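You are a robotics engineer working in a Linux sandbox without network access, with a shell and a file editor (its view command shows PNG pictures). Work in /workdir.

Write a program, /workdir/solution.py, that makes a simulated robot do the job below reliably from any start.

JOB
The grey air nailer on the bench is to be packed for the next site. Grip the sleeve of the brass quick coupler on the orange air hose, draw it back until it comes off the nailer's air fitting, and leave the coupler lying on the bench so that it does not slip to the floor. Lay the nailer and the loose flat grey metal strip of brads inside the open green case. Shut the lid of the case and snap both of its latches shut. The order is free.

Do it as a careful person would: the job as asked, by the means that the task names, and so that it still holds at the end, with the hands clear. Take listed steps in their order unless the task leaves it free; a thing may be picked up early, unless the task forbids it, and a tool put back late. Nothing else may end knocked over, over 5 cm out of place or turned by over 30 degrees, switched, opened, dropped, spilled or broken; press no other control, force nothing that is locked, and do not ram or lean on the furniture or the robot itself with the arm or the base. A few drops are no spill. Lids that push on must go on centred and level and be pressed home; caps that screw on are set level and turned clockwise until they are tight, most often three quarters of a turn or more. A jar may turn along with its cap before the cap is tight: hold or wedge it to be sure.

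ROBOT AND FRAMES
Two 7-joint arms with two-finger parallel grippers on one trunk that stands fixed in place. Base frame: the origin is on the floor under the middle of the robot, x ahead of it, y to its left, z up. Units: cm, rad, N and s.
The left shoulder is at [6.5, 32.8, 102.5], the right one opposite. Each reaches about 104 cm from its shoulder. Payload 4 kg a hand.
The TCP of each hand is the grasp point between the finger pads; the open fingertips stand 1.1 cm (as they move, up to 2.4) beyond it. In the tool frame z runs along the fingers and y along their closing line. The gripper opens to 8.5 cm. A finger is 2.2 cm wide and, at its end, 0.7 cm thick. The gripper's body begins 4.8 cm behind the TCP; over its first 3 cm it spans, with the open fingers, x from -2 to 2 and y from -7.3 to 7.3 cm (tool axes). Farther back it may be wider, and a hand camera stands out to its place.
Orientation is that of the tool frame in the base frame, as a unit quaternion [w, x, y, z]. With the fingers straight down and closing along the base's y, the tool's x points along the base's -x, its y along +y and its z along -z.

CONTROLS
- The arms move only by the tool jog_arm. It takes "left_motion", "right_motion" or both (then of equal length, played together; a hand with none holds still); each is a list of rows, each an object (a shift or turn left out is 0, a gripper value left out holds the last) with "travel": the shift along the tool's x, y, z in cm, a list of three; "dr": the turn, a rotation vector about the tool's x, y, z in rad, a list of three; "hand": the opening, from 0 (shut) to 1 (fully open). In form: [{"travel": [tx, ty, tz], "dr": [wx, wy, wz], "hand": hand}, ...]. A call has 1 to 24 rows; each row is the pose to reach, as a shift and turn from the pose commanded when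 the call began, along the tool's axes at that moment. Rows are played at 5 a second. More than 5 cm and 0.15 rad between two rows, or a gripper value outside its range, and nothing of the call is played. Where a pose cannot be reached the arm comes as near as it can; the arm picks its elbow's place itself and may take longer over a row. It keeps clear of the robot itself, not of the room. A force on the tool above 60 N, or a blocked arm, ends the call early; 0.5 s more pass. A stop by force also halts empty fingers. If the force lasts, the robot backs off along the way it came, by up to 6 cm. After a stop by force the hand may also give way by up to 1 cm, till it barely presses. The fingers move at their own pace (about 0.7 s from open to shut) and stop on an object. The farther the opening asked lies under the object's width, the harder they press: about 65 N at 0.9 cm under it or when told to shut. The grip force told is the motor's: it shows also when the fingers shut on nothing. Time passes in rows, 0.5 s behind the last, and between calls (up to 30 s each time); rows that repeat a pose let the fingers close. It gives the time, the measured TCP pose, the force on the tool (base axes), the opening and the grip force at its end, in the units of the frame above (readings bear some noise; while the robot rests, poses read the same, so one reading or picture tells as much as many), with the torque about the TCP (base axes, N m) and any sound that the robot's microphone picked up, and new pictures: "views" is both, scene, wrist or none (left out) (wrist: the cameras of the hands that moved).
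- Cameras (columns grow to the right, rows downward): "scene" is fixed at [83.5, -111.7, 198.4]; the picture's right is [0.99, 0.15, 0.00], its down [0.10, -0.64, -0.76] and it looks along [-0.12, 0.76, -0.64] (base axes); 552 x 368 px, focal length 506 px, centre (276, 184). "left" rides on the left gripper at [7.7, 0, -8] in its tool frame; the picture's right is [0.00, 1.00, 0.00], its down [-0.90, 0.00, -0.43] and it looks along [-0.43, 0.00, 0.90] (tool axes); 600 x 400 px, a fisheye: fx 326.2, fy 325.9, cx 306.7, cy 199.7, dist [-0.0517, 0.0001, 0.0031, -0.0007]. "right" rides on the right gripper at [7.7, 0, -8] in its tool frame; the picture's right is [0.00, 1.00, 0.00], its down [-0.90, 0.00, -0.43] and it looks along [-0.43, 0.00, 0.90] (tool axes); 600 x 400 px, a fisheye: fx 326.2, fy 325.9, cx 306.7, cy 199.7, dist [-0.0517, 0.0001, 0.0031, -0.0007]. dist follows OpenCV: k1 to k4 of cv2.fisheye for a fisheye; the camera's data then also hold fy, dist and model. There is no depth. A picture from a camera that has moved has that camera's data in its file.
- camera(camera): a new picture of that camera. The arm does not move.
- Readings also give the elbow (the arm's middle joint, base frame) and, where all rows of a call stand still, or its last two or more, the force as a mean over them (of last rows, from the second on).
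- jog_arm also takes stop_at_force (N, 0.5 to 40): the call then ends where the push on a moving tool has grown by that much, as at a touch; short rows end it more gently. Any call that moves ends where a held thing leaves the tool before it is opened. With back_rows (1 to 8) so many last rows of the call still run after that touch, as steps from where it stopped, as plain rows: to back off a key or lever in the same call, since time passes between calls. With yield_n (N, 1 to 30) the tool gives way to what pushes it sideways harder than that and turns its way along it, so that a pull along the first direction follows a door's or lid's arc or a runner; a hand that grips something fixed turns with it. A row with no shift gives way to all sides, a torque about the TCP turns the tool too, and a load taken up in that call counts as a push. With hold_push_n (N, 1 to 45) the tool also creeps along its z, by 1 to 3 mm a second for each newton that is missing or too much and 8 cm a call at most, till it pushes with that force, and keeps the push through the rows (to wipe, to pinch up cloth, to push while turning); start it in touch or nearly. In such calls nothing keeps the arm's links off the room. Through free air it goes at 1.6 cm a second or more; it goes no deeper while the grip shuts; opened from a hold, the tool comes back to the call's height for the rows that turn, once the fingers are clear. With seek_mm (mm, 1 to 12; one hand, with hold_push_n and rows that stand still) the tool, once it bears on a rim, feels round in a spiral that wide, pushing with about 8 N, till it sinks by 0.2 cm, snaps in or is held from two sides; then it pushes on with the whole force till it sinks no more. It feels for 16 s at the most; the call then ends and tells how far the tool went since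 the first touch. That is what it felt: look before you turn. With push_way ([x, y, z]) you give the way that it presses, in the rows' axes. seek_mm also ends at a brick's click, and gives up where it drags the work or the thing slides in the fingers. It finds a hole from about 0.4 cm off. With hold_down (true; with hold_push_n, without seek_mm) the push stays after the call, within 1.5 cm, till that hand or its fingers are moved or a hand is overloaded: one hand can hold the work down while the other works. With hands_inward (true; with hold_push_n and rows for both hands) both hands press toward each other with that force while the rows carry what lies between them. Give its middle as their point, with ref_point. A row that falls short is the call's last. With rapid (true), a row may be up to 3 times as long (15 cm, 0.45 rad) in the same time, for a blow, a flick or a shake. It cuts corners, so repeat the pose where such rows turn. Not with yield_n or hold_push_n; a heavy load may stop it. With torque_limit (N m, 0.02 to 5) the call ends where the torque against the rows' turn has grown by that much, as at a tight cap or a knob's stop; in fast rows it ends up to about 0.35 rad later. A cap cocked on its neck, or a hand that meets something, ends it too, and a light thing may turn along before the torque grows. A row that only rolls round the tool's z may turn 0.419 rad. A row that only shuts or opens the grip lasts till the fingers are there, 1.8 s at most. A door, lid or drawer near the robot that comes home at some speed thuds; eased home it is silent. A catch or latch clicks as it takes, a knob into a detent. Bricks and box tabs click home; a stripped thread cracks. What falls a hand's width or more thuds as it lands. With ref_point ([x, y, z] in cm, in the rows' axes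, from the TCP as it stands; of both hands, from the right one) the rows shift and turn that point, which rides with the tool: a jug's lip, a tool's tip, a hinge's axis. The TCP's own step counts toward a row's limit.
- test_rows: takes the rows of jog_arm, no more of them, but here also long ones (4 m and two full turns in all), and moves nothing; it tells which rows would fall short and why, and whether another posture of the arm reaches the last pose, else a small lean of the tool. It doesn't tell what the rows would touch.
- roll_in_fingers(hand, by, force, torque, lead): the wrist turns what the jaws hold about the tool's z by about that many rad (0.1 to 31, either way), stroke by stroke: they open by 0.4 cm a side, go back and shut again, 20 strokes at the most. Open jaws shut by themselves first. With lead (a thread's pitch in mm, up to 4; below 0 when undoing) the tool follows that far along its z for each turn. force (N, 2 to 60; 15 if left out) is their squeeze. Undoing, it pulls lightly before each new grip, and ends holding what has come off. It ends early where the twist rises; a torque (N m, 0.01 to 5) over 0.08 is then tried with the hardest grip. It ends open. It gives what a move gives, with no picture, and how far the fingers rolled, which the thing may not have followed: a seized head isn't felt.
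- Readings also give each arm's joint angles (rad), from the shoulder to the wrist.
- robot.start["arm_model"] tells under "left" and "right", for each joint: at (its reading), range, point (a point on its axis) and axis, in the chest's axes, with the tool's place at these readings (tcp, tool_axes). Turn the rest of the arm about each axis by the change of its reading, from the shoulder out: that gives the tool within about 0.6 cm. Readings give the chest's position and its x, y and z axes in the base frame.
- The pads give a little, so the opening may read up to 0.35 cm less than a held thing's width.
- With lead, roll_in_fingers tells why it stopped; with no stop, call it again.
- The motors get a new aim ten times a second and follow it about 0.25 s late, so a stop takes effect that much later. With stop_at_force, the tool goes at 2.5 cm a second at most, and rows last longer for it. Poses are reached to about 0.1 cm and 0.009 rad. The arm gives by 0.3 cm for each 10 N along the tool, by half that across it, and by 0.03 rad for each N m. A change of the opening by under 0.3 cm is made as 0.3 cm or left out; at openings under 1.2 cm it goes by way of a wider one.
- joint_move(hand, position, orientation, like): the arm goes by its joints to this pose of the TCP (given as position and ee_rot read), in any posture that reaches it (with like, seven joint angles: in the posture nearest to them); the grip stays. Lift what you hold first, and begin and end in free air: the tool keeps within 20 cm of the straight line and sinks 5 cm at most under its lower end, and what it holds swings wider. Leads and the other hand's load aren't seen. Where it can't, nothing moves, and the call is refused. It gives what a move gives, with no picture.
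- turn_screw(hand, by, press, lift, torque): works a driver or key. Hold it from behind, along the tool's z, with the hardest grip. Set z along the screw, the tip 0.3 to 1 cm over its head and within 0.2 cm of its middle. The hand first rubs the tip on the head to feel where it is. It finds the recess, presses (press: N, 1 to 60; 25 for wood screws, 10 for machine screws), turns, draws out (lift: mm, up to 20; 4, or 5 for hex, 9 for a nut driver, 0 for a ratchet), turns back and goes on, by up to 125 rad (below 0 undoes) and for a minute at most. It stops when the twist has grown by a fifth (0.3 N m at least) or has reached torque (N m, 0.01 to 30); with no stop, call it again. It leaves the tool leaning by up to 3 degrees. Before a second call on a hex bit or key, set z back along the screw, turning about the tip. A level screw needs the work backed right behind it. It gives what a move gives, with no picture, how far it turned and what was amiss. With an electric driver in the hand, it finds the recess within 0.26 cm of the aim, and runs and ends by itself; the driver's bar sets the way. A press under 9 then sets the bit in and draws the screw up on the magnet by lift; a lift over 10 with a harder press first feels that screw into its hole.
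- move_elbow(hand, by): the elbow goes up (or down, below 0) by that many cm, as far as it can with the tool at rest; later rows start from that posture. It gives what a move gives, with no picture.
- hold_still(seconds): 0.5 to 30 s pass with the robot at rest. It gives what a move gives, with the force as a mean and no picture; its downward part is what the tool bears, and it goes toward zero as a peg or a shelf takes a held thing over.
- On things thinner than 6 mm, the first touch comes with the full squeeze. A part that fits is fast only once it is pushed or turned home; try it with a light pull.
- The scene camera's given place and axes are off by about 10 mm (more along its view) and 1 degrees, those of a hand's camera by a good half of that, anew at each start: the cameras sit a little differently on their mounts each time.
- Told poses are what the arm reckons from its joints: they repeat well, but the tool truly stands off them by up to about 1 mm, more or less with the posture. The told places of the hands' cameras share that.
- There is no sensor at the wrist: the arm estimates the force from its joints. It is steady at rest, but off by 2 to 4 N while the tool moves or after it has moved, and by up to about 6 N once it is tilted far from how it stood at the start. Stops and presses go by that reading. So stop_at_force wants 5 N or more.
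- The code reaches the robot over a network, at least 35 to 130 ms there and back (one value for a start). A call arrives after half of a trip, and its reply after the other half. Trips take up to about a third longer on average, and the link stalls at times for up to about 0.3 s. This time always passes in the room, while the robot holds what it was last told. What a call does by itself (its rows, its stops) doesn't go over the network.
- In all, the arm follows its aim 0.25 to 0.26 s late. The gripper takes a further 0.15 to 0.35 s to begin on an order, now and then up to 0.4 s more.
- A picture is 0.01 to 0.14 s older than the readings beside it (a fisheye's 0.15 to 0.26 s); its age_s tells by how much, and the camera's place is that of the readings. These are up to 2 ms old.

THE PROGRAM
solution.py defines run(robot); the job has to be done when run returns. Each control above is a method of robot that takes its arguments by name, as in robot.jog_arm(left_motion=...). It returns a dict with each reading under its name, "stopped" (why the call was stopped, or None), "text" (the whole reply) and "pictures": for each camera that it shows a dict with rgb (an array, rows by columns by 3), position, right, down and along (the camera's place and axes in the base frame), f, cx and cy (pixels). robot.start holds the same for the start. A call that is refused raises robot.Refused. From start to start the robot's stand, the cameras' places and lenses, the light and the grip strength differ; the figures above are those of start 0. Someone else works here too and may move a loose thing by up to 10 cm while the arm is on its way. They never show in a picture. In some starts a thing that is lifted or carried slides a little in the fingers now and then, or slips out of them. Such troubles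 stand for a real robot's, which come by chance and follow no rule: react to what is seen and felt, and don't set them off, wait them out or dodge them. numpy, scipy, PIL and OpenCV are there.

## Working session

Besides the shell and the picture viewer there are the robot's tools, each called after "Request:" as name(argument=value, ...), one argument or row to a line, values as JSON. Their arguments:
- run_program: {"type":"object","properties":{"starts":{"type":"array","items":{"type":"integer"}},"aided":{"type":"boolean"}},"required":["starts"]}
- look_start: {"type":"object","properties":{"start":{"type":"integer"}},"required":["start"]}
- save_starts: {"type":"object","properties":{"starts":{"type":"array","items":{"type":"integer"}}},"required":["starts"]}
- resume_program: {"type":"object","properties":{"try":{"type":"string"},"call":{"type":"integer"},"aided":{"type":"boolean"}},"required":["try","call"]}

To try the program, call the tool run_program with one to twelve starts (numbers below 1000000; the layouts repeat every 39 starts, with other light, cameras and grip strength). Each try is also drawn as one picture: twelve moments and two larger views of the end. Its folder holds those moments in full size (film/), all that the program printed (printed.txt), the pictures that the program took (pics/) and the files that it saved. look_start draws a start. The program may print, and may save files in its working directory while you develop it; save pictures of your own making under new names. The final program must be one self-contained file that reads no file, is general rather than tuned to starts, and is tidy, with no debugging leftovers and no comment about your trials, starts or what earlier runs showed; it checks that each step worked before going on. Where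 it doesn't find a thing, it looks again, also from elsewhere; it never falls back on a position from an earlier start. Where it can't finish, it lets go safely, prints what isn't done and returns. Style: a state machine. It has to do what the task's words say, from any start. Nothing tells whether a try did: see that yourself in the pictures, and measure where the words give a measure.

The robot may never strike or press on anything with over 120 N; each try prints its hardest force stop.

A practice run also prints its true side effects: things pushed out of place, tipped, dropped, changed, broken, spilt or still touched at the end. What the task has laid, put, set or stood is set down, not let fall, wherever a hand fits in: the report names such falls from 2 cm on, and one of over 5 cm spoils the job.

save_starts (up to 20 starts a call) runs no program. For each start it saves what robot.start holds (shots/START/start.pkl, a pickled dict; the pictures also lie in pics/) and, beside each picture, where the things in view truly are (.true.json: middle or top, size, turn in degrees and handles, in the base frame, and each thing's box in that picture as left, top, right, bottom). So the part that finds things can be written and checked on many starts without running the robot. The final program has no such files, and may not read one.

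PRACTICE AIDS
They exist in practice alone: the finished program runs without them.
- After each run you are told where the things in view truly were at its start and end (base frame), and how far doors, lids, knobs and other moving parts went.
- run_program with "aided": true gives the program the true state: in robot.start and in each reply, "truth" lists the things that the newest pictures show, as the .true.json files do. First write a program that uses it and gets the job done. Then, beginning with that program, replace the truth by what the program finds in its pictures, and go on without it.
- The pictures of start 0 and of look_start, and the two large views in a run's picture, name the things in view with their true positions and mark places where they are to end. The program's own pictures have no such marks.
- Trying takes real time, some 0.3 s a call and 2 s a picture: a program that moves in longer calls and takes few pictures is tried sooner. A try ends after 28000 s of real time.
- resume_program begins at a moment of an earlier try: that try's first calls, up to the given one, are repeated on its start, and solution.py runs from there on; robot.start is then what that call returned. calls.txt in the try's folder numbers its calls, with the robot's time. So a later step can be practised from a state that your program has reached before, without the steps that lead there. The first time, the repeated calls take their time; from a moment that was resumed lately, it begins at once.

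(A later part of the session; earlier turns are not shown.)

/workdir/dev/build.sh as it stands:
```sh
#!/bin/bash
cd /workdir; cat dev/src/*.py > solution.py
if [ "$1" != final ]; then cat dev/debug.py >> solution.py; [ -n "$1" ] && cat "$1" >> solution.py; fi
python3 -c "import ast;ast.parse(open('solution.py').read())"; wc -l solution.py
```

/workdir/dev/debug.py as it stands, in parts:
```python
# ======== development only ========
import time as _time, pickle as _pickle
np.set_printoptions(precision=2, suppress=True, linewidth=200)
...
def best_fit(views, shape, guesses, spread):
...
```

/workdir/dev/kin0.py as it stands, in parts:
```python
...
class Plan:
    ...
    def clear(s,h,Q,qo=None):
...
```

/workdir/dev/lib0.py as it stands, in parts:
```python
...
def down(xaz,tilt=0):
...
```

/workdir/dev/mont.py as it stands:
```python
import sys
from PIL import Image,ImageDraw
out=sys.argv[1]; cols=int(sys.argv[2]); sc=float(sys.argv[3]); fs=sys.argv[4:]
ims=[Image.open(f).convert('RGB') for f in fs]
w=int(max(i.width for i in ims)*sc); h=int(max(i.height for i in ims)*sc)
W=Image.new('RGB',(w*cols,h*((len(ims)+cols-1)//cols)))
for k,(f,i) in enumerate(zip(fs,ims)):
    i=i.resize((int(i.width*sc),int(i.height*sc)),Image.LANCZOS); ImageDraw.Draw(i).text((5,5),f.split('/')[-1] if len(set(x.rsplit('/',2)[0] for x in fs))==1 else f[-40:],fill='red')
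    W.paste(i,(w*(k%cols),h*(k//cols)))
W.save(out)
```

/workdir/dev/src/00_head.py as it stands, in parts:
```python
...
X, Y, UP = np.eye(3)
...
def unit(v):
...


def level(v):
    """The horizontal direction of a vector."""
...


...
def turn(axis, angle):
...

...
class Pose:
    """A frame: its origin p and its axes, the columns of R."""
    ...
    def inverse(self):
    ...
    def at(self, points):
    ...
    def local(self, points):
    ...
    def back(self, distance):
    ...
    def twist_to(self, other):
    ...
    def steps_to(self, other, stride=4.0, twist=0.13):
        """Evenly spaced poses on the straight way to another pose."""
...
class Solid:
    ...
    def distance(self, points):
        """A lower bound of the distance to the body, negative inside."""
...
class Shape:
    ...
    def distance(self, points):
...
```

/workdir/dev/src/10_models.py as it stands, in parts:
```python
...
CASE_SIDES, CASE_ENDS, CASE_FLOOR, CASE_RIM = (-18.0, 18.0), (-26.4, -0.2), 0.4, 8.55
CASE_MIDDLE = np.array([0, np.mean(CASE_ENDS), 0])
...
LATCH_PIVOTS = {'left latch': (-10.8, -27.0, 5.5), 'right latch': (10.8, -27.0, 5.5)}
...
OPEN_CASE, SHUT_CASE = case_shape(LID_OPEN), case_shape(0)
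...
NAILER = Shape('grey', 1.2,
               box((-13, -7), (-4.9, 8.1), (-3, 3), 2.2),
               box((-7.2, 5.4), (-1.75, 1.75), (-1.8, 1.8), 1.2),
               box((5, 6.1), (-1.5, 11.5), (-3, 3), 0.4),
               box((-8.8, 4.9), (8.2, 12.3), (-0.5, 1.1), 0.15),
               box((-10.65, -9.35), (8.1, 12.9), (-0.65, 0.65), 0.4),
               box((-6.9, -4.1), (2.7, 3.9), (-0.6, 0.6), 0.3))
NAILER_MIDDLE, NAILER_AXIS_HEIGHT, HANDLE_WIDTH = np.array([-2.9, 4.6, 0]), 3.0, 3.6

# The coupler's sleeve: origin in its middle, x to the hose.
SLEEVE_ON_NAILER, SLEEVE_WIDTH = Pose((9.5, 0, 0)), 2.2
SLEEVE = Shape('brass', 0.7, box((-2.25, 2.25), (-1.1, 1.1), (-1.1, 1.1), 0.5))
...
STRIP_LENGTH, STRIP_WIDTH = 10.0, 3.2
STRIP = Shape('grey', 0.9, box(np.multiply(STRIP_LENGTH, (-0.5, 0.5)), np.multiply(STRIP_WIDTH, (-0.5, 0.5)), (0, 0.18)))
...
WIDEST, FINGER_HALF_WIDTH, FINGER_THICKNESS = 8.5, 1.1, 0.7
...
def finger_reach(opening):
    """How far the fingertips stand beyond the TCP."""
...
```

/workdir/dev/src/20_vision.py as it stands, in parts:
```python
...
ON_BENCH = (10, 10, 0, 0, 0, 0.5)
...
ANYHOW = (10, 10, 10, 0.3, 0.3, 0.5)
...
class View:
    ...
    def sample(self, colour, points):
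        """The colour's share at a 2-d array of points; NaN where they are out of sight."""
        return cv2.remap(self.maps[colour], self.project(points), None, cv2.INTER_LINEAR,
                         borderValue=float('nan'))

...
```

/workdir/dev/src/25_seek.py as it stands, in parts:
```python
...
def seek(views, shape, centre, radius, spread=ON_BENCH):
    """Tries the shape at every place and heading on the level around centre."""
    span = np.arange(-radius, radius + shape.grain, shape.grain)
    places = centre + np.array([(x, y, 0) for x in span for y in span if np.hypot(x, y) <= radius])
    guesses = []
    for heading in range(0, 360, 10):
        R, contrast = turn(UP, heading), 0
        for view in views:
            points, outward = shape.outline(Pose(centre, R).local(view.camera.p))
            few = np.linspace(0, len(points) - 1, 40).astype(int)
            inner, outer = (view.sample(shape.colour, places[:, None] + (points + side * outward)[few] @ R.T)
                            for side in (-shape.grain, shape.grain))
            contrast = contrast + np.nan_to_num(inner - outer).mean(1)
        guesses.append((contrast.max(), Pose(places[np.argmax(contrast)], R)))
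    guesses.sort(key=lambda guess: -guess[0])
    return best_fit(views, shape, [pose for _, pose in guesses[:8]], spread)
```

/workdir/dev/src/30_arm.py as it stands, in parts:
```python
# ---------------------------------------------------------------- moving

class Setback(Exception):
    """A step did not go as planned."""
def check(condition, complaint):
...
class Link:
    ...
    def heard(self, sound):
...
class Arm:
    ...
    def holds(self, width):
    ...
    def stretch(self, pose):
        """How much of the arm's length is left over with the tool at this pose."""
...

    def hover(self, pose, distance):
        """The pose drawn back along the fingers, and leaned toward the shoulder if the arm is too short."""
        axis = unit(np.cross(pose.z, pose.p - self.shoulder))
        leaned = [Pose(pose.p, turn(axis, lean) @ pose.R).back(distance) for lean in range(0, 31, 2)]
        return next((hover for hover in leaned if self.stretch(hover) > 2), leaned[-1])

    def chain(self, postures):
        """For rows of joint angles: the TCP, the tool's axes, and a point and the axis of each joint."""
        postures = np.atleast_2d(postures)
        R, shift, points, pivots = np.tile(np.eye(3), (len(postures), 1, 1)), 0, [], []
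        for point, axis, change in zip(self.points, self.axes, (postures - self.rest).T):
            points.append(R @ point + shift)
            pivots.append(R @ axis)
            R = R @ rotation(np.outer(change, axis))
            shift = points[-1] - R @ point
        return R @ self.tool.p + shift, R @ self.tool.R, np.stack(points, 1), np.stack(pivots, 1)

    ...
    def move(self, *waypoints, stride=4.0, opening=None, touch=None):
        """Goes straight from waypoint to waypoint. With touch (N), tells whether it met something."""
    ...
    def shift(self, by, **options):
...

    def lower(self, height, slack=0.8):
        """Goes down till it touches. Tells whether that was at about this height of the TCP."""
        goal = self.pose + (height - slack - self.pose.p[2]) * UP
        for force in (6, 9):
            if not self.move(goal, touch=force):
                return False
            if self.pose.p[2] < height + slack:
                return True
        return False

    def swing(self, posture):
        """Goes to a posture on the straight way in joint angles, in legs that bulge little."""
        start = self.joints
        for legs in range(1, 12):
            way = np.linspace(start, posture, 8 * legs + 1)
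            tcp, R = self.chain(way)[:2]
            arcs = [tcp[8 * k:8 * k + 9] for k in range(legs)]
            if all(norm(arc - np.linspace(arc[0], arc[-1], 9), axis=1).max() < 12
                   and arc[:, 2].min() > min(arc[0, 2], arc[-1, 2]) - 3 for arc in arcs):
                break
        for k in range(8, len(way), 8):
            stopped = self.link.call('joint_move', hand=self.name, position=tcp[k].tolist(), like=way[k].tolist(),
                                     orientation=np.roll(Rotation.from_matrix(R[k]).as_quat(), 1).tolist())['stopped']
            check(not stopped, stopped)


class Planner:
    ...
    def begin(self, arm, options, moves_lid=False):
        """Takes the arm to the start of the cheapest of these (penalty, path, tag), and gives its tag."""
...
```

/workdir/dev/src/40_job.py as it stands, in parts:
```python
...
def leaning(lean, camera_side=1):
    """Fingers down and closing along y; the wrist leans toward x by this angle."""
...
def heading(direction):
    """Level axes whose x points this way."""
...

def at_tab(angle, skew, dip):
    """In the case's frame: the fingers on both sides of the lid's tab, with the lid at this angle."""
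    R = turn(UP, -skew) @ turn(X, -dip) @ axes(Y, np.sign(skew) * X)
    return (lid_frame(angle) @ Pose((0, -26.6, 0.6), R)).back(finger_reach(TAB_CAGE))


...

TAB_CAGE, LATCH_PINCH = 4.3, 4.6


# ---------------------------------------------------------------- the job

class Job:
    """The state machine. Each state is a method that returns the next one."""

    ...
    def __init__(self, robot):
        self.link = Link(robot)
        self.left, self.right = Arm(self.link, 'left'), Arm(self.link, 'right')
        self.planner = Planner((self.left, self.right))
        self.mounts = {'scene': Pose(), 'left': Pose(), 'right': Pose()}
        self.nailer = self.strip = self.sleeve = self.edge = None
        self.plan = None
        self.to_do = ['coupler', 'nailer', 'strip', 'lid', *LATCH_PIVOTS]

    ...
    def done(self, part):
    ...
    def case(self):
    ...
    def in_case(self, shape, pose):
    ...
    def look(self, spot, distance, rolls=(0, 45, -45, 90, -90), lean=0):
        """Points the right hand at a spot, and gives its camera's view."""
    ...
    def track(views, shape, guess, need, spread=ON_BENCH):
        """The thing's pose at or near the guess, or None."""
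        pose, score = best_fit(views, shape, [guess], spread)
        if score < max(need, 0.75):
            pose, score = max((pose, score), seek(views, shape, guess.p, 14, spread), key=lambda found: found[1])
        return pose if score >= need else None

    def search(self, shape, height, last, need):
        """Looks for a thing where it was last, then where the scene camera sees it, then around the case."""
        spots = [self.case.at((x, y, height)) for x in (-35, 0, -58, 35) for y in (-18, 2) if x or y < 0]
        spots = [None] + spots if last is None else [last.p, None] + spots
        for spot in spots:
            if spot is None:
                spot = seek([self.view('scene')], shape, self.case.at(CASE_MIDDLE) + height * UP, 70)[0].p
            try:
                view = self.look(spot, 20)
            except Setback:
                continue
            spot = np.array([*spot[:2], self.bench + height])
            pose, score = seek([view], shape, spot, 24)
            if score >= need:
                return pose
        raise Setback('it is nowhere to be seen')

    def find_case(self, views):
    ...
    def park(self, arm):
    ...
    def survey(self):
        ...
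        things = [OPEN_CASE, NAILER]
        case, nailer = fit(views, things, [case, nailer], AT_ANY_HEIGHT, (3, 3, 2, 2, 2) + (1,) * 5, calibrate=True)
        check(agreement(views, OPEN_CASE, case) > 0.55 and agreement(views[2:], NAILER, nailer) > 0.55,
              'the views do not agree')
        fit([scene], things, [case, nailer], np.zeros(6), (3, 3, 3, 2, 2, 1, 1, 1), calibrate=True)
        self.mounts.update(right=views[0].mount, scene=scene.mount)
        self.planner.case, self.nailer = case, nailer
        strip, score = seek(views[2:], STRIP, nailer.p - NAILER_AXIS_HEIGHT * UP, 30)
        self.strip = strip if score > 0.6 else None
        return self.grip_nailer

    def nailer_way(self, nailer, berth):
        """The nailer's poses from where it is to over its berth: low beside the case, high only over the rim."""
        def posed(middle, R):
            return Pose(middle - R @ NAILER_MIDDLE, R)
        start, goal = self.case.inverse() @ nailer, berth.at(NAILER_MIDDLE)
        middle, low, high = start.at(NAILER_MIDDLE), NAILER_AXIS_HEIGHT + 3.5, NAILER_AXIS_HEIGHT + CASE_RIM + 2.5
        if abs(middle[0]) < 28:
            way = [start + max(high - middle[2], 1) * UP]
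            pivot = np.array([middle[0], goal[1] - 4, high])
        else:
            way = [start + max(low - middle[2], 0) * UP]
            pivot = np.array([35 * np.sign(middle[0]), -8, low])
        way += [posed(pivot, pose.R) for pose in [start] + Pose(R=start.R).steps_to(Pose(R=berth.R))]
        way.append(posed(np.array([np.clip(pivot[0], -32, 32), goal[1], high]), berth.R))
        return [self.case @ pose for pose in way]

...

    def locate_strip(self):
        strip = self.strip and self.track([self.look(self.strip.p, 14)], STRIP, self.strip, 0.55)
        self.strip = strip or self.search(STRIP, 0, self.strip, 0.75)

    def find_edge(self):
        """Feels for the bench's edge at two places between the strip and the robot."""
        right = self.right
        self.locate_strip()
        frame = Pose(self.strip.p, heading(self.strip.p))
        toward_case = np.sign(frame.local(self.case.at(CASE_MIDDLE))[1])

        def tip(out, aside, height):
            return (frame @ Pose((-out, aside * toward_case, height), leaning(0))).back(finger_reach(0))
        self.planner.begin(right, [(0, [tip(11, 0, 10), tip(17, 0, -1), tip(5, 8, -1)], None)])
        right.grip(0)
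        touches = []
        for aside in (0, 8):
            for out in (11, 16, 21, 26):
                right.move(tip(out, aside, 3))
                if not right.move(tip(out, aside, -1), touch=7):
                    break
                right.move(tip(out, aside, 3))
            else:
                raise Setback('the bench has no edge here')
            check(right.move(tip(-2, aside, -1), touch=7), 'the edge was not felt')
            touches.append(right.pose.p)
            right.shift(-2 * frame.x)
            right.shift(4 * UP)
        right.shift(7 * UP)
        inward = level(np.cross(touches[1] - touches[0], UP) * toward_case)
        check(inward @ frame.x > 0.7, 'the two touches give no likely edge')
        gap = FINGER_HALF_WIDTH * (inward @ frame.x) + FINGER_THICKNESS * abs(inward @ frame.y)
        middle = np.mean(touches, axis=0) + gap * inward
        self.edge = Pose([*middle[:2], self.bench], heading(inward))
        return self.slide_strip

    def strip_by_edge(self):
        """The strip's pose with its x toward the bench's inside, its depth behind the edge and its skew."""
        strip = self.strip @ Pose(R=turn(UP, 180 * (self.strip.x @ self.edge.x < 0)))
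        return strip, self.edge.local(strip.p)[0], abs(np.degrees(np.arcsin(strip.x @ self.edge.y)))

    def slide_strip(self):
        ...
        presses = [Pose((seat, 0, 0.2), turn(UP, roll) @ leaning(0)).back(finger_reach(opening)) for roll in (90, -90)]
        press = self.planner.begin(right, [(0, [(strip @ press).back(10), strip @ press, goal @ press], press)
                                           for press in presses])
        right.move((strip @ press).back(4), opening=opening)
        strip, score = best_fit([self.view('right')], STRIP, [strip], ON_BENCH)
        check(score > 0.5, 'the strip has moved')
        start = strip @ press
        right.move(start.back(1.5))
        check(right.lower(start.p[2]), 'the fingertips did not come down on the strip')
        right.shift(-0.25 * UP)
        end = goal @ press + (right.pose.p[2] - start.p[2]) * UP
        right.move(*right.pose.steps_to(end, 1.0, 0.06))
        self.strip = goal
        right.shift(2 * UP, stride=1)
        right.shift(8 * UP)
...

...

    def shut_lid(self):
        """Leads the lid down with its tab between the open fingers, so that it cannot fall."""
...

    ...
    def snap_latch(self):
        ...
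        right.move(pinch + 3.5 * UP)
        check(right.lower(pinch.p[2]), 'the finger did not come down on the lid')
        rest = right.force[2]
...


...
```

```bash
cd /workdir && python3 - <<'E'
p='dev/src/30_arm.py'; s=open(p).read()
a=s.index('    def hover(self'); b=s.index('    def chain(')
s=s[:a]+'''    def reaching(self, pose, back=0.0):
        """The pose drawn back along the fingers, and leaned toward the shoulder if the arm is too short."""
        axis = unit(np.cross(pose.z, pose.p - self.shoulder))
        leaned = [Pose(pose.p, turn(axis, lean) @ pose.R).back(back) for lean in range(31)]
        return next((near for near in leaned if self.stretch(near) > 2), leaned[-1])

'''+s[b:]
open(p,'w').write(s)

p='dev/src/10_models.py'; s=open(p).read()
s=s.replace('''NAILER_MIDDLE, NAILER_AXIS_HEIGHT, HANDLE_WIDTH = np.array([-2.9, 4.6, 0]), 3.0, 3.6
''','''NAILER_MIDDLE, NAILER_HALF_SIZE = np.array([-2.9, 4.6, 0]), np.array([10.2, 9.5, 3.0])
NAILER_AXIS_HEIGHT, HANDLE_WIDTH = 3.0, 3.6
''')
s=s.rstrip('\n')+'''


def finger_points(opening):
    """Points along the outer edges of the fingers and their links."""
    tip = finger_reach(opening)
    bends = (FINGER_HALF_WIDTH, opening / 2 + FINGER_THICKNESS, tip), (1.4, opening / 2 + 3.3, tip - 4.3), (2, 7, -6)
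    edge = np.vstack([np.linspace(a, b, 4) for a, b in zip(bends, bends[1:])])
    return np.vstack([edge * (x, y, 1) for x in (-1, 1) for y in (-1, 1)])


'''
open(p,'w').write(s)

p='dev/src/40_job.py'; s=open(p).read()
s=s.replace('''def at_tab(angle''','''TAB_CAGE, LATCH_PINCH = 4.3, 4.6

# In the nailer's frame: upright, where the handle is nearest to the centre of mass and still clear of the trigger.
ON_HANDLE = Pose((-2.4, 0, -0.1), leaning(0, -1))


def at_tab(angle''').replace('''TAB_CAGE, LATCH_PINCH = 4.3, 4.6


# ------''','''# ------''')
s=s.replace("self.to_do = ['coupler', 'nailer', 'strip', 'lid', *LATCH_PIVOTS]","self.to_do = ['strip', 'coupler', 'nailer', 'lid', *LATCH_PIVOTS]")
s=s.replace("        self.plan = None\n","        self.berth = self.held = None\n")
s=s.replace('''        self.strip = strip if score > 0.6 else None
        return self.grip_nailer
''','''        self.strip = strip if score > 0.6 else None
        return self.find_edge
''')
a=s.index('    def nailer_way('); b=s.index('    def shut_lid(')
new='''    def locate_strip(self):
        strip = self.strip and self.track([self.look(self.strip.p, 14)], STRIP, self.strip, 0.55)
        self.strip = strip or self.search(STRIP, 0, self.strip, 0.75)

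    def find_edge(self):
        """Feels for the bench's edge at two places between the strip and the robot."""
        right = self.right
        self.locate_strip()
        frame = Pose(self.strip.p, heading(self.strip.p))
        toward_case = np.sign(frame.local(self.case.at(CASE_MIDDLE))[1])

        def tip(out, aside, height):
            return (frame @ Pose((-out, aside * toward_case, height), leaning(0))).back(finger_reach(0))
        self.planner.begin(right, [(0, [tip(11, 0, 10), tip(17, 0, -1), tip(5, 8, -1)], None)])
        right.grip(0)
        touches = []
        for aside in (0, 8):
            for out in (11, 16, 21, 26):
                right.move(tip(out, aside, 3))
                if not right.move(tip(out, aside, -1), touch=7):
                    break
                right.move(tip(out, aside, 3))
            else:
                raise Setback('the bench has no edge here')
            check(right.move(tip(-2, aside, -1), touch=7), 'the edge was not felt')
            touches.append(right.pose.p)
            right.shift(-2 * frame.x)
            right.shift(4 * UP)
        right.shift(7 * UP)
        inward = level(np.cross(touches[1] - touches[0], UP) * toward_case)
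        check(inward @ frame.x > 0.7, 'the two touches give no likely edge')
        gap = FINGER_HALF_WIDTH * (inward @ frame.x) + FINGER_THICKNESS * abs(inward @ frame.y)
        middle = np.mean(touches, axis=0) + gap * inward
        self.edge = Pose([*middle[:2], self.bench], heading(inward))
        return self.slide_strip

    def strip_by_edge(self):
        """The strip's pose with its x toward the bench's inside, its depth behind the edge and its skew."""
        strip = self.strip @ Pose(R=turn(UP, 180 * (self.strip.x @ self.edge.x < 0)))
        return strip, self.edge.local(strip.p)[0], abs(np.degrees(np.arcsin(strip.x @ self.edge.y)))

    def room(self, points):
        """How far these points are from the nailer and the case, at the least."""
        return min(NAILER.distance(self.nailer.local(points)).min(), OPEN_CASE.distance(self.case.local(points)).min())

    def slide_strip(self):
        """Slides the flat strip under two fingertips: first square to the edge, then a third over it."""
        right = self.right
        self.locate_strip()
        if self.in_case(STRIP, self.strip):
            self.done('strip')
            return self.grip_nailer
        strip, depth, skew = self.strip_by_edge()
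        if skew < 10 and 0.7 < depth < 2.6:
            return self.stow_strip
        along = self.edge.local(strip.p)[1]
        places = [self.edge @ Pose((5.5, along + aside, 0)) for aside in sorted(range(-25, 26), key=abs)]
        if skew < 25 and depth < 8:
            way, presses = [places[0] + -3.8 * self.edge.x], [(3.0, 1.6)]
        else:
            place = max(places, key=lambda place: min(self.room(place.p + 3 * UP), 7))
            way, presses = [Pose(place.p, strip.R), place], [(6.0, 0), (3.5, 1.8), (3.5, -1.8)]
        options = []
        for (opening, seat), roll in itertools.product(presses, (90, -90)):
            press = Pose((seat, 0, 0.2), turn(UP, roll) @ leaning(0)).back(finger_reach(opening))
            fingers = (strip @ press).at(finger_points(opening))
            tips = self.edge.local(strip.at([(seat + opening * side, 0, 0) for side in (-0.5, 0.5)]))
            penalty = abs(seat) + 10 * max(1 - self.room(fingers), 0) + 10 * max(1 - tips[:, 0].min(), 0)
            path = [right.reaching(strip @ press, 10)] + [pose @ press for pose in [strip] + way]
            options.append((penalty, path, (opening, press)))
        opening, press = self.planner.begin(right, options)
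        right.move((strip @ press).back(5), opening=opening)
        strip, score = best_fit([self.view('right')], STRIP, [strip], ON_BENCH)
        check(score > 0.5, 'the strip has moved')
        start = strip @ press
        right.move(start.back(1.5), touch=10)
        check(right.lower(start.p[2]), 'the fingertips did not come down on the strip')
        right.shift(-0.25 * UP)
        sunk = (right.pose.p[2] - start.p[2]) * UP
        for pose in way:
            right.move(*right.pose.steps_to(pose @ press + sunk, 1.0, 0.06))
        self.strip = way[-1]
        right.shift(2 * UP, stride=1)
        right.shift(8 * UP)
        return self.slide_strip

    def stow_strip(self):
        """Takes the strip by its overhanging end and lays it on the floor of the case."""
        right = self.right
        strip, depth, skew = self.strip_by_edge()
        outside = FINGER_HALF_WIDTH + 0.5 + 3.5 * np.sin(np.radians(skew))
        grip = Pose((-depth - outside, 0, 1.5), leaning(0))
        near = np.sign(self.case.local(right.shoulder)[0])
        high = CASE_RIM + 3
        options = []
        for penalty, x in ((0, -9 * near), (5, 5.5 * near), (10, 9.5 * near)):
            berth = Pose((x, -15.5, CASE_FLOOR + 0.9), turn(UP, 90))
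            way = [strip, strip + 1.5 * UP, strip + 2 * UP + 2 * self.edge.x, strip + high * UP + 4 * self.edge.x,
                   self.case @ berth + (high - berth.p[2]) * UP, self.case @ berth]
            path = [right.reaching(pose @ grip) for pose in [strip + 10 * UP] + way[:-1]] + [way[-1] @ grip]
            options.append((penalty, path, (berth, path)))
        berth, (_, start, *lift, over, _) = self.planner.begin(right, options)
        right.move(start.back(5), opening=5.2)
        seen, score = best_fit([self.view('right')], STRIP, [strip], ON_BENCH)
        check(score > 0.5 and norm(seen.p - strip.p) < 0.8, 'the strip has moved')
        check(not right.move(start, touch=8), 'the fingers met something beside the strip')
        right.grip(STRIP_WIDTH - 0.32)
        check(right.holds(STRIP_WIDTH), 'the fingers missed the strip')
        right.move(*lift, stride=1.5)
        check(right.holds(STRIP_WIDTH), 'the strip slipped out')
        self.strip = None
        right.move(over, stride=3)
        check(right.holds(STRIP_WIDTH), 'the strip slipped out')
        self.find_case([self.view('right'), self.view('scene')])
        goal = self.case @ berth @ grip
        right.move(right.reaching(goal + 9 * UP), right.reaching(goal + 3 * UP), stride=2)
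        check(right.holds(STRIP_WIDTH), 'the strip slipped out')
        check(right.lower(goal), 'the strip did not come down on the floor of the case')
        right.grip(STRIP_WIDTH + 1)
        right.move(right.reaching(right.pose + 12 * UP))
        self.strip = self.track([self.view('right')], STRIP, self.case @ berth + -0.9 * UP, 0.45)
        check(self.strip and self.in_case(STRIP, self.strip), 'the strip does not lie in the case')
        self.done('strip')
        return self.grip_nailer

    def nailer_way(self, nailer, berth):
        """The hand's poses that turn the nailer low beside the case, raise it, and take it over its berth."""
        def posed(middle, R):
            return Pose(middle - R @ NAILER_MIDDLE, R)
        start, goal = self.case.inverse() @ nailer, berth.at(NAILER_MIDDLE)
        middle, low, high = start.at(NAILER_MIDDLE), NAILER_AXIS_HEIGHT + 2.5, NAILER_AXIS_HEIGHT + CASE_RIM + 3
        if abs(middle[0]) < 28:
            pivot = np.array([middle[0], goal[1] - 4, high])
            way = [start + max(high - middle[2], 1) * UP]
        else:
            pivot = np.array([35 * np.sign(middle[0]), -10, low])
            way = [start + max(low - middle[2], 0) * UP]
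        way += [posed(pivot, pose.R) for pose in [start] + Pose(R=start.R).steps_to(Pose(R=berth.R))]
        way.append(posed(np.array([np.clip(pivot[0], -32, 32), goal[1], high]), berth.R))
        way.append(posed(np.array([*goal[:2], high]), berth.R))
        return [self.right.reaching(self.case @ pose @ ON_HANDLE) for pose in way]

    def grip_nailer(self):
        """Takes the nailer by its handle, in a posture from which the arm also reaches a berth in the case."""
        right = self.right
        if self.nailer is None:
            self.nailer = self.search(NAILER, NAILER_AXIS_HEIGHT, self.held and right.pose, 0.55)
        if self.in_case(NAILER, self.nailer) and 'coupler' not in self.to_do:
            self.done('nailer')
            return self.shut_lid
        near = np.sign(self.case.local(right.shoulder)[0])
        options = []
        for angle in (0, 90, 180, 270):
            R = turn(UP, angle)
            play = np.array([CASE_SIDES[1] - 3, -CASE_MIDDLE[1] - 2.2, 0]) - np.abs(R @ NAILER_HALF_SIZE)
            middle = CASE_MIDDLE + (near * play[0], -play[1], CASE_FLOOR + NAILER_AXIS_HEIGHT)
            berth = Pose(middle - R @ NAILER_MIDDLE, R)
            strip = (self.case @ berth).local(self.strip.at(STRIP.solids[0].beads))
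            grip = self.nailer @ ON_HANDLE
            path = [right.reaching(grip, 13), grip, *self.nailer_way(self.nailer, berth), self.case @ berth @ ON_HANDLE]
            options.append((6 * (NAILER.distance(strip).min() < 0.3), path, berth))
        self.berth = self.planner.begin(right, options)
        right.grip(6.2)
        expected, self.nailer = self.nailer, self.track([self.view('right')], NAILER, self.nailer, 0.5)
        check(self.nailer, 'the nailer is gone')
        if norm(self.nailer.p - expected.p) > 3 or norm(self.nailer.twist_to(expected)) > 0.2:
            return self.grip_nailer
        expected, self.nailer = self.nailer, None
        right.move(right.reaching(expected @ ON_HANDLE, 7), right.reaching(expected @ ON_HANDLE, 4.5), touch=10)
        check(not right.move(expected @ ON_HANDLE, touch=10), 'the fingers met something beside the handle')
        nailer, score = best_fit([self.view('right')], NAILER, [expected], ON_BENCH)
        check(score > 0.3 and norm(nailer.p - expected.p) < 1, 'the nailer has moved')
        right.grip(0)
        check(right.holds(HANDLE_WIDTH), 'the fingers missed the handle')
        self.held = right.pose.inverse() @ expected
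        return self.uncouple if 'coupler' in self.to_do else self.stow_nailer

    def uncouple(self):
        """While the right hand holds the nailer, the left one draws the sleeve back and lays it down."""
        left, sleeve = self.left, self.right.pose @ self.held @ SLEEVE_ON_NAILER
        grips = [sleeve @ Pose((0.3, 0, 0), leaning(lean)).back(0.9) for lean in (25, 15)]
        grip = self.planner.begin(left, [(k, [pose.back(12), pose, pose + 7 * sleeve.x], pose)
                                         for k, pose in enumerate(grips)])
        left.move(grip.back(5), opening=5)
        check(not left.move(grip, touch=10), 'the fingers met something beside the sleeve')
        left.grip(0)
        check(left.holds(SLEEVE_WIDTH), 'the fingers missed the sleeve')
        self.link.sounds.clear()
        slack = left.force @ sleeve.x
        for pull in (3, 1, 1, 1, 1):
            left.shift(pull * sleeve.x, stride=0.5)
            if self.link.heard('pop') or abs(left.force @ sleeve.x - slack) < 5:
                break
        else:
            raise Setback('the coupler does not come off')
        check(left.holds(SLEEVE_WIDTH), 'the fingers slid off the sleeve')
        left.move(grip + 4 * sleeve.x)
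        left.lower(left.pose + -1.2 * UP)
        self.sleeve = left.pose @ grip.inverse() @ sleeve
        left.grip(4.5)
        left.move(left.pose.back(12))
        check(self.track([self.view('left')], SLEEVE, self.sleeve, 0.4), 'the coupler does not lie where it was put')
        self.done('coupler')
        self.park(left)
        return self.stow_nailer

    def check_hold(self, view):
        """Makes sure that the nailer still lies in the hand as it was taken."""
        check(self.right.holds(HANDLE_WIDTH), 'the nailer slipped out')
        expected = self.right.pose @ self.held
        nailer, score = best_fit([view], NAILER, [expected], ANYHOW)
        drift = norm(nailer.at(NAILER.corners) - expected.at(NAILER.corners), axis=1).max()
        check(score > 0.3 and drift < 1.5, 'the nailer has shifted in the fingers')

    def stow_nailer(self):
        """Carries the nailer round the lid and sets it down in the case."""
        right = self.right
        lift, *turning, raised, _ = self.nailer_way(right.pose @ self.held, self.berth)
        right.move(lift, stride=1.5)
        self.check_hold(self.view('right'))
        right.move(*turning, raised, stride=3)
        view = self.view('right')
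        self.check_hold(view)
        self.find_case([view, self.view('scene')])
        goal = self.case @ self.berth @ self.held.inverse()
        over = goal + (raised.p[2] - goal.p[2]) * UP
        right.move(over + (right.pose.p - over.p) @ self.case.x * self.case.x, right.reaching(over), stride=3)
        check(right.holds(HANDLE_WIDTH), 'the nailer slipped out')
        check(not right.move(right.reaching(goal + 4 * UP), touch=8) and right.lower(goal),
              'the nailer did not come down on the floor of the case')
        right.grip(5)
        right.move(right.reaching(right.pose + 6 * UP), right.reaching(right.pose, 14))
        self.nailer = self.track([self.view('right')], NAILER, self.case @ self.berth, 0.45)
        check(self.nailer and self.in_case(NAILER, self.nailer), 'the nailer does not lie in the case')
        self.done('nailer')
        return self.shut_lid

'''
s=s[:a]+new+s[b:]
s=s.replace("right.lower(start.p[2])","right.lower(start)").replace("right.lower(pinch.p[2])","right.lower(pinch)")
open(p,'w').write(s)

p='dev/src/30_arm.py'; s=open(p).read()
a=s.index('    def lower(self'); b=s.index('    def swing(')
s=s[:a]+'''    def lower(self, goal, slack=0.8):
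        """Goes down through the goal till it touches. Tells whether that was at about the goal's height."""
        for force in (6, 9):
            if not self.move(goal + -slack * UP, touch=force):
                return False
            if self.pose.p[2] < goal.p[2] + slack:
                return True
        return False

'''+s[b:]
open(p,'w').write(s)
E
sed -i 's/import time as _time, pickle as _pickle/import time as _time/' dev/debug.py; dev/build.sh
```

```text
1168 solution.py
```

Request:
run_program(
  starts=[0],
  aided=true,
)

```text
start 0: the program crashed; ended at 173 s after 98 calls; force stops 0; side effects: brad strip is still touched; picture: runs/016_start0/film.png
truly, at the start (base frame, cm): air hose coupler middle [44.6, 25.4, 93.0], turned -135.0 degrees; brad nailer middle [50.5, 13.9, 93.0], turned -135.0 degrees; sanding case middle [77.3, -14.4, 94.2], turned -27.0 degrees; brad strip middle [32.5, 15.6, 90.1], turned 135.0 degrees; sanding case lid middle [85.8, 2.4, 111.7], turned to 100.0 degrees (shut 0.0, open 100.0); sanding case latch middle [61.3, -21.9, 95.7], turned to 70.0 degrees (shut 0.0, open 70.0); sanding case latch middle [80.6, -31.7, 95.7], turned to 70.0 degrees (shut 0.0, open 70.0); nailer magazine cover middle [44.9, 10.5, 93.8], slid to 0.0 (shut 0.0, open 12.5); nailer trigger middle [52.7, 12.7, 93.0], slid to -0.0 (shut 0.0, open 0.7); driver bit middle [71.6, 34.6, 121.5], turned 43.0 degrees; driver bit middle [74.5, 30.6, 121.5], turned 42.0 degrees; nailer safety nose middle [48.8, 2.1, 93.0], slid to -0.0 (shut 0.0, open 0.7); driver bit middle [79.0, 26.2, 121.5], turned 21.0 degrees
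truly, at the end (base frame, cm): air hose coupler middle [44.6, 25.4, 93.0], turned -135.0 degrees; brad nailer middle [50.5, 13.9, 93.0], turned -135.0 degrees; sanding case middle [77.3, -14.4, 94.2], turned -27.0 degrees; brad strip middle [73.0, -11.2, 102.1], turned 63.0 degrees; sanding case lid middle [85.8, 2.4, 111.7], turned to 100.0 degrees (shut 0.0, open 100.0); sanding case latch middle [61.3, -21.9, 95.7], turned to 70.0 degrees (shut 0.0, open 70.0); sanding case latch middle [80.6, -31.7, 95.7], turned to 70.0 degrees (shut 0.0, open 70.0); nailer safety nose middle [48.8, 2.1, 93.0], slid to -0.0 (shut 0.0, open 0.7); nailer trigger middle [52.7, 12.7, 93.0], slid to -0.0 (shut 0.0, open 0.7); nailer magazine cover middle [44.9, 10.5, 93.8], slid to 0.0 (shut 0.0, open 12.5); carpenter pencil middle [99.2, 4.8, 121.6], turned -39.0 degrees; carpenter pencil middle [102.1, 7.7, 121.6], turned -45.0 degrees
truly, parts that move: sanding case lid turns from 0 (shut) to 100 (open) degrees: 100 at the start, 100 to 100 on the way, 100 at the end; sanding case latch turns from 0 (shut) to 70 (open) degrees: 70 at the start, 70 to 70 on the way, 70 at the end; sanding case latch turns from 0 (shut) to 70 (open) degrees: 70 at the start, 70 to 70 on the way, 70 at the end; nailer magazine cover slides from 0 (shut) to 125 (open) mm: 0 at the start, 0 to 0 on the way, 0 at the end; nailer trigger slides from 0 (shut) to 7 (open) mm: -0 at the start, -0 to -0 on the way, -0 at the end; nailer safety nose slides from 0 (shut) to 7 (open) mm: -0 at the start, -0 to -0 on the way, -0 at the end
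Traceback (most recent call last):
  File "solution.py", line 1094, in run
    Job(robot).run()
    ~~~~~~~~~~~~~~^^
  File "solution.py", line 637, in run
    state = state()
  File "solution.py", line 1158, in g
    try: r = f(self)
             ~^^^^^^
  File "solution.py", line 891, in stow_strip
    self.find_case([self.view('right'), self.view('scene')])
    ~~~~~~~~~~~~~~^^^^^^^^^^^^^^^^^^^^^^^^^^^^^^^^^^^^^^^^^^
  File "solution.py", line 711, in find_case
    case = self.track(views, shape, self.case, 0.45)
  File "solution.py", line 689, in track
    pose, score = max((pose, score), seek(views, shape, guess.p, 14, spread), key=lambda found: found[1])
                                     ~~~~^^^^^^^^^^^^^^^^^^^^^^^^^^^^^^^^^^^
  File "solution.py", line 332, in seek
    inner, outer = (view.sample(shape.colour, places[:, None] + (points + side * outward)[few] @ R.T)
    ^^^^^^^^^^^^
  File "solution.py", line 332, in <genexpr>
    inner, outer = (view.sample(shape.colour, places[:, None] + (points + side * outward)[few] @ R.T)
                                                                ~~~~~~~~~~~~~~~~~~~~~~~~~^^^^^
IndexError: index 0 is out of bounds for axis 0 with size 0
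```

```bash
cd /workdir && cat > dev/tr.sh <<'E'
#!/bin/bash
# usage: tr.sh run from [to] : the trace without joint angles
d=$(ls -d /workdir/runs/$1* | tail -1)
sed -n "/${2:-==}/,${3:+/$3/}${3:-\$}p" $d/trace.txt 2>/dev/null | head -0
if [ -n "$3" ]; then sed -n "/$2/,/$3/p" $d/trace.txt; else sed -n "/${2:-==}/,\$p" $d/trace.txt; fi | { if [ -z "$Q" ]; then sed -E 's/ q=\[[^]]*\]//'; else cat; fi; } | sed -E 's/STOP stopped in row ([0-9]+) \([a-z ]*\): the force on the tool changed by as much.*/TOUCH \1/' | grep -v "^  \[[0-9]*\] picture" | cut -c1-${W:-190}
E
chmod +x dev/tr.sh; dev/tr.sh 016 "== find_edge"; ls runs/016_start0/pics | grep png | tr '\n' ' '
```

```text
== find_edge after call 19 clock 45.4 cpu 8
    fit STRIP n=8 score 0.85 [101.13  53.87  89.8 ] yaw 144.1 tilt 0.0 err [68.63 38.27 -0.2 ] 9.1
    plan right [inf, inf, inf, inf, inf, inf, inf, inf, inf, inf, inf, inf, inf, inf, inf, inf, inf, inf, inf, inf]
  [22] joi 0 t=57.6 r p=[45.4, -0.37, 109.85] F=[-0.7, 2.7, -1.1] w=8.53 g=0.0 
    plan right [3.4, 3.1, 3.5, 3.1, 3.6, 1.7, 1.5, 1.8, 1.5, 2.0]
    fit STRIP n=8 score 0.87 [32.52 15.62 89.8 ] yaw 134.6 tilt 0.0 err [ 0.02  0.02 -0.2 ] -0.4
  [25] joi 0 t=62.6 r p=[22.55, 10.88, 102.22] F=[-0.3, 0.8, -1.0] w=8.53 g=0.1 
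    plan right [2.3]
  [26] jog 2 t=64.7 r p=[22.56, 10.89, 102.19] F=[-0.1, 0.9, -1.0] w=0.0 g=48.8 
  [27] jog 2 t=65.7 r p=[22.56, 10.85, 95.22] F=[-1.2, 2.4, 0.0] w=0.0 g=48.7 
  [28] jog 2 t=68.0 r p=[22.67, 10.88, 91.21] F=[-1.7, 1.3, 0.2] w=0.0 g=48.5 
  [29] jog 4 t=70.8 r p=[26.63, 12.64, 91.21] F=[-1.5, 0.2, 0.4] w=0.0 g=48.5 TOUCH 2
  [30] jog 1 t=71.7 r p=[24.83, 11.93, 91.21] F=[-0.7, 1.1, 0.2] w=0.0 g=49.0 
  [31] jog 1 t=72.5 r p=[24.85, 11.87, 95.22] F=[-1.3, 1.2, 0.6] w=0.0 g=48.4 
  [32] jog 3 t=73.7 r p=[26.0, 3.57, 95.17] F=[0.0, 2.5, -0.4] w=0.0 g=48.5 
  [33] jog 1 t=76.0 r p=[26.1, 3.75, 91.2] F=[-1.1, 1.0, 0.7] w=0.0 g=48.4 
  [34] jog 4 t=79.9 r p=[32.57, 6.76, 91.18] F=[-0.9, -0.5, 0.8] w=0.0 g=48.4 TOUCH 3
  [35] jog 1 t=80.8 r p=[30.77, 5.94, 91.23] F=[-0.9, 1.0, -0.4] w=0.0 g=48.7 
  [36] jog 1 t=81.8 r p=[30.84, 5.87, 95.28] F=[-0.5, 1.0, -0.5] w=0.0 g=48.5 
  [37] jog 2 t=82.8 r p=[30.79, 5.88, 102.23] F=[-0.7, 1.4, -1.8] w=0.0 g=48.8 
    edge [30.49 10.6  89.8 ] yaw 45.3 tilt 0.0
== slide_strip after call 37 clock 82.8 cpu 14
  [38] joi 0 t=84.8 r p=[32.5, 15.66, 103.84] F=[-1.4, 0.8, -1.0] w=0.0 g=48.9 
    plan right [2.3, 2.3, 2.5, 2.4, 2.6, 1.7, 1.6, 1.8, 1.7, 2.0]
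  [39] jog 2 t=86.8 r p=[32.51, 15.64, 103.86] F=[-1.6, 0.8, -1.0] w=8.53 g=0.1 
    fit STRIP n=1 score 1.00 [32.6  15.54 89.8 ] yaw 135.1 tilt 0.0 err [ 0.1  -0.06 -0.2 ] 0.1
  [42] joi 0 t=90.7 r p=[32.58, 15.55, 101.93] F=[-0.6, 2.0, -0.4] w=8.53 g=0.0 
    plan right [4.7, 2.5, 4.0, 2.6, 4.3, 2.4]
  [43] jog 2 t=92.2 r p=[32.57, 15.52, 96.82] F=[-0.2, 2.6, 0.9] w=6.01 g=0.0 
    fit STRIP n=1 score 1.00 [32.58 15.57 89.8 ] yaw 135.1 tilt 0.0 err [ 0.08 -0.03 -0.2 ] 0.1
  [46] jog 1 t=95.5 r p=[32.62, 15.53, 93.4] F=[-1.3, 1.7, 0.7] w=6.01 g=0.1 
  [47] jog 1 t=97.2 r p=[32.63, 15.67, 92.11] F=[-0.5, 1.1, 1.2] w=6.04 g=0.0 TOUCH 1
  [48] jog 1 t=98.0 r p=[32.64, 15.69, 92.1] F=[-1.3, 2.0, 5.4] w=6.04 g=0.7 
  [49] jog 2 t=99.0 r p=[31.59, 17.21, 92.08] F=[0.6, -0.6, 5.0] w=6.04 g=1.9 
      truth brad strip [31.6, 16.9, 90.1] 135.0 0
  [50] jog 20 t=103.7 r p=[31.4, 17.35, 92.07] F=[-0.5, 2.1, 3.0] w=6.04 g=0.7 
      truth brad strip [30.5, 17.2, 90.1] 103.0 0
  [51] jog 7 t=105.7 r p=[31.58, 17.3, 92.07] F=[-0.8, -0.9, 4.0] w=6.04 g=1.6 
      truth brad strip [29.9, 17.8, 90.1] 99.0 0
  [52] jog 2 t=106.7 r p=[31.57, 17.22, 93.91] F=[-1.5, 0.9, 0.1] w=6.01 g=0.0 
  [53] jog 2 t=107.9 r p=[31.56, 17.15, 101.91] F=[-1.1, 1.8, -0.2] w=6.01 g=0.1 
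== slide_strip after call 53 clock 107.9 cpu 14
  [54] joi 0 t=109.9 r p=[31.6, 17.26, 103.87] F=[-1.3, 3.0, 0.0] w=6.01 g=0.1 
    plan right [2.6, 2.5, 2.8, 2.3, 3.1, 2.2, 2.1, 2.4, 1.9, 2.6]
  [55] jog 2 t=111.3 r p=[31.58, 17.26, 103.86] F=[-1.2, 2.7, 0.0] w=8.53 g=0.0 
    fit STRIP n=1 score 0.98 [29.92 17.79 89.8 ] yaw 98.1 tilt 0.0 err [ 0.02 -0.01 -0.2 ] -0.9
  [58] joi 0 t=115.3 r p=[29.91, 17.77, 101.92] F=[-0.7, 1.2, -0.1] w=8.53 g=0.0 
    plan right [3.2, 2.6, 3.6, 2.7, 3.1, 2.5]
  [59] jog 2 t=116.3 r p=[29.96, 17.8, 96.91] F=[-1.7, 2.6, 0.7] w=6.04 g=0.0 
    fit STRIP n=1 score 0.98 [29.93 17.8  89.8 ] yaw 98.4 tilt 0.0 err [ 0.03  0.   -0.2 ] -0.6
  [62] jog 1 t=119.7 r p=[29.92, 17.88, 93.34] F=[-1.5, 1.6, 0.0] w=6.01 g=0.1 
  [63] jog 1 t=121.3 r p=[29.89, 17.89, 92.11] F=[-0.8, 0.8, 2.1] w=6.04 g=0.2 TOUCH 1
      truth brad strip [29.9, 17.9, 90.1] 98.0 0
  [64] jog 1 t=122.1 r p=[29.89, 17.86, 92.09] F=[-1.7, 1.9, 3.9] w=6.04 g=0.6 
      truth brad strip [29.9, 17.8, 90.1] 98.0 0
  [65] jog 1 t=123.1 r p=[30.5, 18.35, 92.13] F=[-1.6, 0.8, 3.9] w=6.04 g=0.1 
      truth brad strip [30.5, 18.3, 90.1] 98.0 0
  [66] jog 16 t=127.0 r p=[30.54, 18.38, 92.11] F=[0.1, -0.2, 5.2] w=6.04 g=1.4 
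      truth brad strip [29.8, 18.9, 90.1] 68.0 0
  [67] jog 2 t=128.0 r p=[30.5, 18.27, 93.79] F=[0.0, 2.1, -0.4] w=6.01 g=0.1 
      truth brad strip [29.8, 18.8, 90.1] 68.0 0
  [68] jog 2 t=129.0 r p=[30.56, 18.24, 101.82] F=[-2.7, 1.6, -1.1] w=6.01 g=0.1 
== slide_strip after call 68 clock 129.0 cpu 15
  [69] joi 0 t=130.9 r p=[30.46, 18.32, 103.8] F=[-1.8, 1.4, -1.4] w=6.01 g=0.0 
    plan right [2.6, 2.5, 2.8, 2.4, 3.0, 2.2, 2.1, 2.4, 1.9, 2.5]
  [70] jog 2 t=132.3 r p=[30.44, 18.32, 103.8] F=[-1.6, 1.2, -1.2] w=8.53 g=0.0 
    fit STRIP n=1 score 0.98 [29.8  18.81 89.8 ] yaw 67.6 tilt 0.0 err [ 0.    0.01 -0.2 ] -0.4
  [73] joi 0 t=134.7 r p=[30.42, 20.33, 102.44] F=[-0.4, 1.6, 0.3] w=8.53 g=0.1 
    plan right [3.2, 2.6]
  [74] jog 2 t=136.2 r p=[30.38, 20.25, 97.37] F=[-1.9, 1.6, -0.6] w=3.01 g=0.1 
    fit STRIP n=1 score 0.89 [29.76 18.81 89.8 ] yaw 68.2 tilt 0.0 err [-0.04  0.01 -0.2 ] 0.2
  [77] jog 1 t=139.5 r p=[30.38, 20.26, 93.89] F=[-1.1, 1.2, 0.6] w=3.01 g=0.1 
  [78] jog 1 t=141.2 r p=[30.38, 20.34, 92.57] F=[-1.9, 1.1, 2.5] w=3.01 g=0.1 TOUCH 1
      truth brad strip [29.8, 18.9, 90.1] 68.0 0
  [79] jog 1 t=142.0 r p=[30.39, 20.34, 92.57] F=[-2.1, 0.6, 4.2] w=3.04 g=0.5 
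  [80] jog 7 t=144.0 r p=[28.39, 17.35, 92.58] F=[-1.2, 2.5, 2.5] w=3.04 g=0.5 
      truth brad strip [27.4, 16.3, 90.1] 47.0 0
  [81] jog 2 t=145.1 r p=[28.34, 17.32, 94.38] F=[-1.2, 0.5, 0.5] w=3.01 g=0.0 
  [82] jog 2 t=146.1 r p=[28.28, 17.28, 102.4] F=[0.0, 1.4, -1.2] w=3.01 g=0.1 
== slide_strip after call 82 clock 146.1 cpu 15
  [83] joi 0 t=148.0 r p=[27.23, 16.23, 103.81] F=[-0.6, 2.6, 0.1] w=3.01 g=0.2 
    plan right [2.4, 2.3, 2.6, 2.1, 2.7, 2.1, 2.0, 2.3, 1.8, 2.4]
  [84] jog 2 t=149.8 r p=[27.24, 16.22, 103.81] F=[-0.5, 2.4, 0.2] w=8.49 g=0.1 
    fit STRIP n=1 score 0.67 [27.37 16.25 89.8 ] yaw 46.5 tilt 0.0 err [-0.03 -0.05 -0.2 ] -0.5
    fit STRIP n=8 score 0.68 [27.36 16.25 89.8 ] yaw 46.9 tilt 0.0 err [-0.04 -0.05 -0.2 ] -0.1
== stow_strip after call 86 clock 150.9 cpu 16
  [87] joi 0 t=155.5 r p=[24.98, 13.72, 101.33] F=[-0.4, 1.2, -0.1] w=8.49 g=0.0 
    plan right [inf, 6.7, 8.3]
  [88] jog 2 t=157.0 r p=[24.99, 13.64, 96.25] F=[-2.1, 2.8, -1.5] w=5.21 g=0.1 
    fit STRIP n=1 score 0.72 [27.42 16.22 89.8 ] yaw 47.1 tilt 0.0 err [ 0.02 -0.08 -0.2 ] 0.1
  [91] jog 2 t=160.9 r p=[24.91, 13.66, 91.24] F=[-1.3, 1.7, -0.7] w=5.21 g=0.1 
  [92] jog 2 t=162.9 r p=[24.91, 13.66, 91.28] F=[-1.2, 1.8, -0.6] w=3.19 g=18.2 
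  [93] jog 11 t=165.7 r p=[27.79, 16.54, 102.87] F=[-1.4, 1.0, -0.9] w=3.19 g=18.0 
      truth brad strip [30.3, 19.2, 101.7] 46.0 0
  [94] jog 18 t=169.9 r p=[71.25, -14.43, 103.1] F=[-0.6, 2.6, -0.8] w=3.19 g=18.5 
      truth brad strip [73.0, -11.2, 102.2] 63.0 7
      truth brad strip [73.0, -11.2, 102.1] 63.0 7
    fit OPEN_CASE n=1 score 0.74 [84.8 -0.  89.8] yaw -27.2 tilt 0.0 err [ 0.29  0.25 -0.2 ] -0.2
000_left.png 000_right.png 000_scene.png 002_scene.png 009_right.png 013_right.png 017_right.png 021_right.png 025_right.png 028_scene.png 032_right.png 054_right.png 059_right.png 074_right.png 079_right.png 092_right.png 096_right.png 108_right.png 113_right.png 120_right.png 122_scene.png 
```

```bash
cd /workdir && python3 - <<'E'
p='dev/src/25_seek.py'; s=open(p).read()
s=s.replace('''            few = np.linspace(0, len(points) - 1, 40).astype(int)
''','''            few = np.linspace(0, len(points) - 1, 40 * (len(points) > 0)).astype(int)
''').replace("np.nan_to_num(inner - outer).mean(1)","np.nansum(inner - outer, axis=1)")
open(p,'w').write(s)
p='dev/src/20_vision.py'; s=open(p).read()
s=s.replace('''        return cv2.remap(self.maps''','''        if not points.size:
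            return np.zeros(points.shape[:2])
        return cv2.remap(self.maps''')
open(p,'w').write(s)
p='dev/src/40_job.py'; s=open(p).read()
s=s.replace("if score < max(need, 0.75):","if score < need + 0.15:")
s=s.replace("seek([self.view('scene')], shape, self.case.at(CASE_MIDDLE) + height * UP, 70)[0].p","seek([self.view('scene')], shape, np.array([50, -15, self.bench + height]), 50)[0].p")
s=s.replace("[(6.0, 0), (3.5, 1.8), (3.5, -1.8)]","[(4.5, 0), (3.0, 1.8), (3.0, -1.8)]").replace("right.shift(-0.25 * UP)","right.shift(-0.45 * UP)")
open(p,'w').write(s)
E
dev/build.sh; python3 dev/mont.py view/m.png 3 0.66 runs/016_start0/pics/{009,013,017,021,025,032,108,113,120}_right.png
```

```text
1170 solution.py
```

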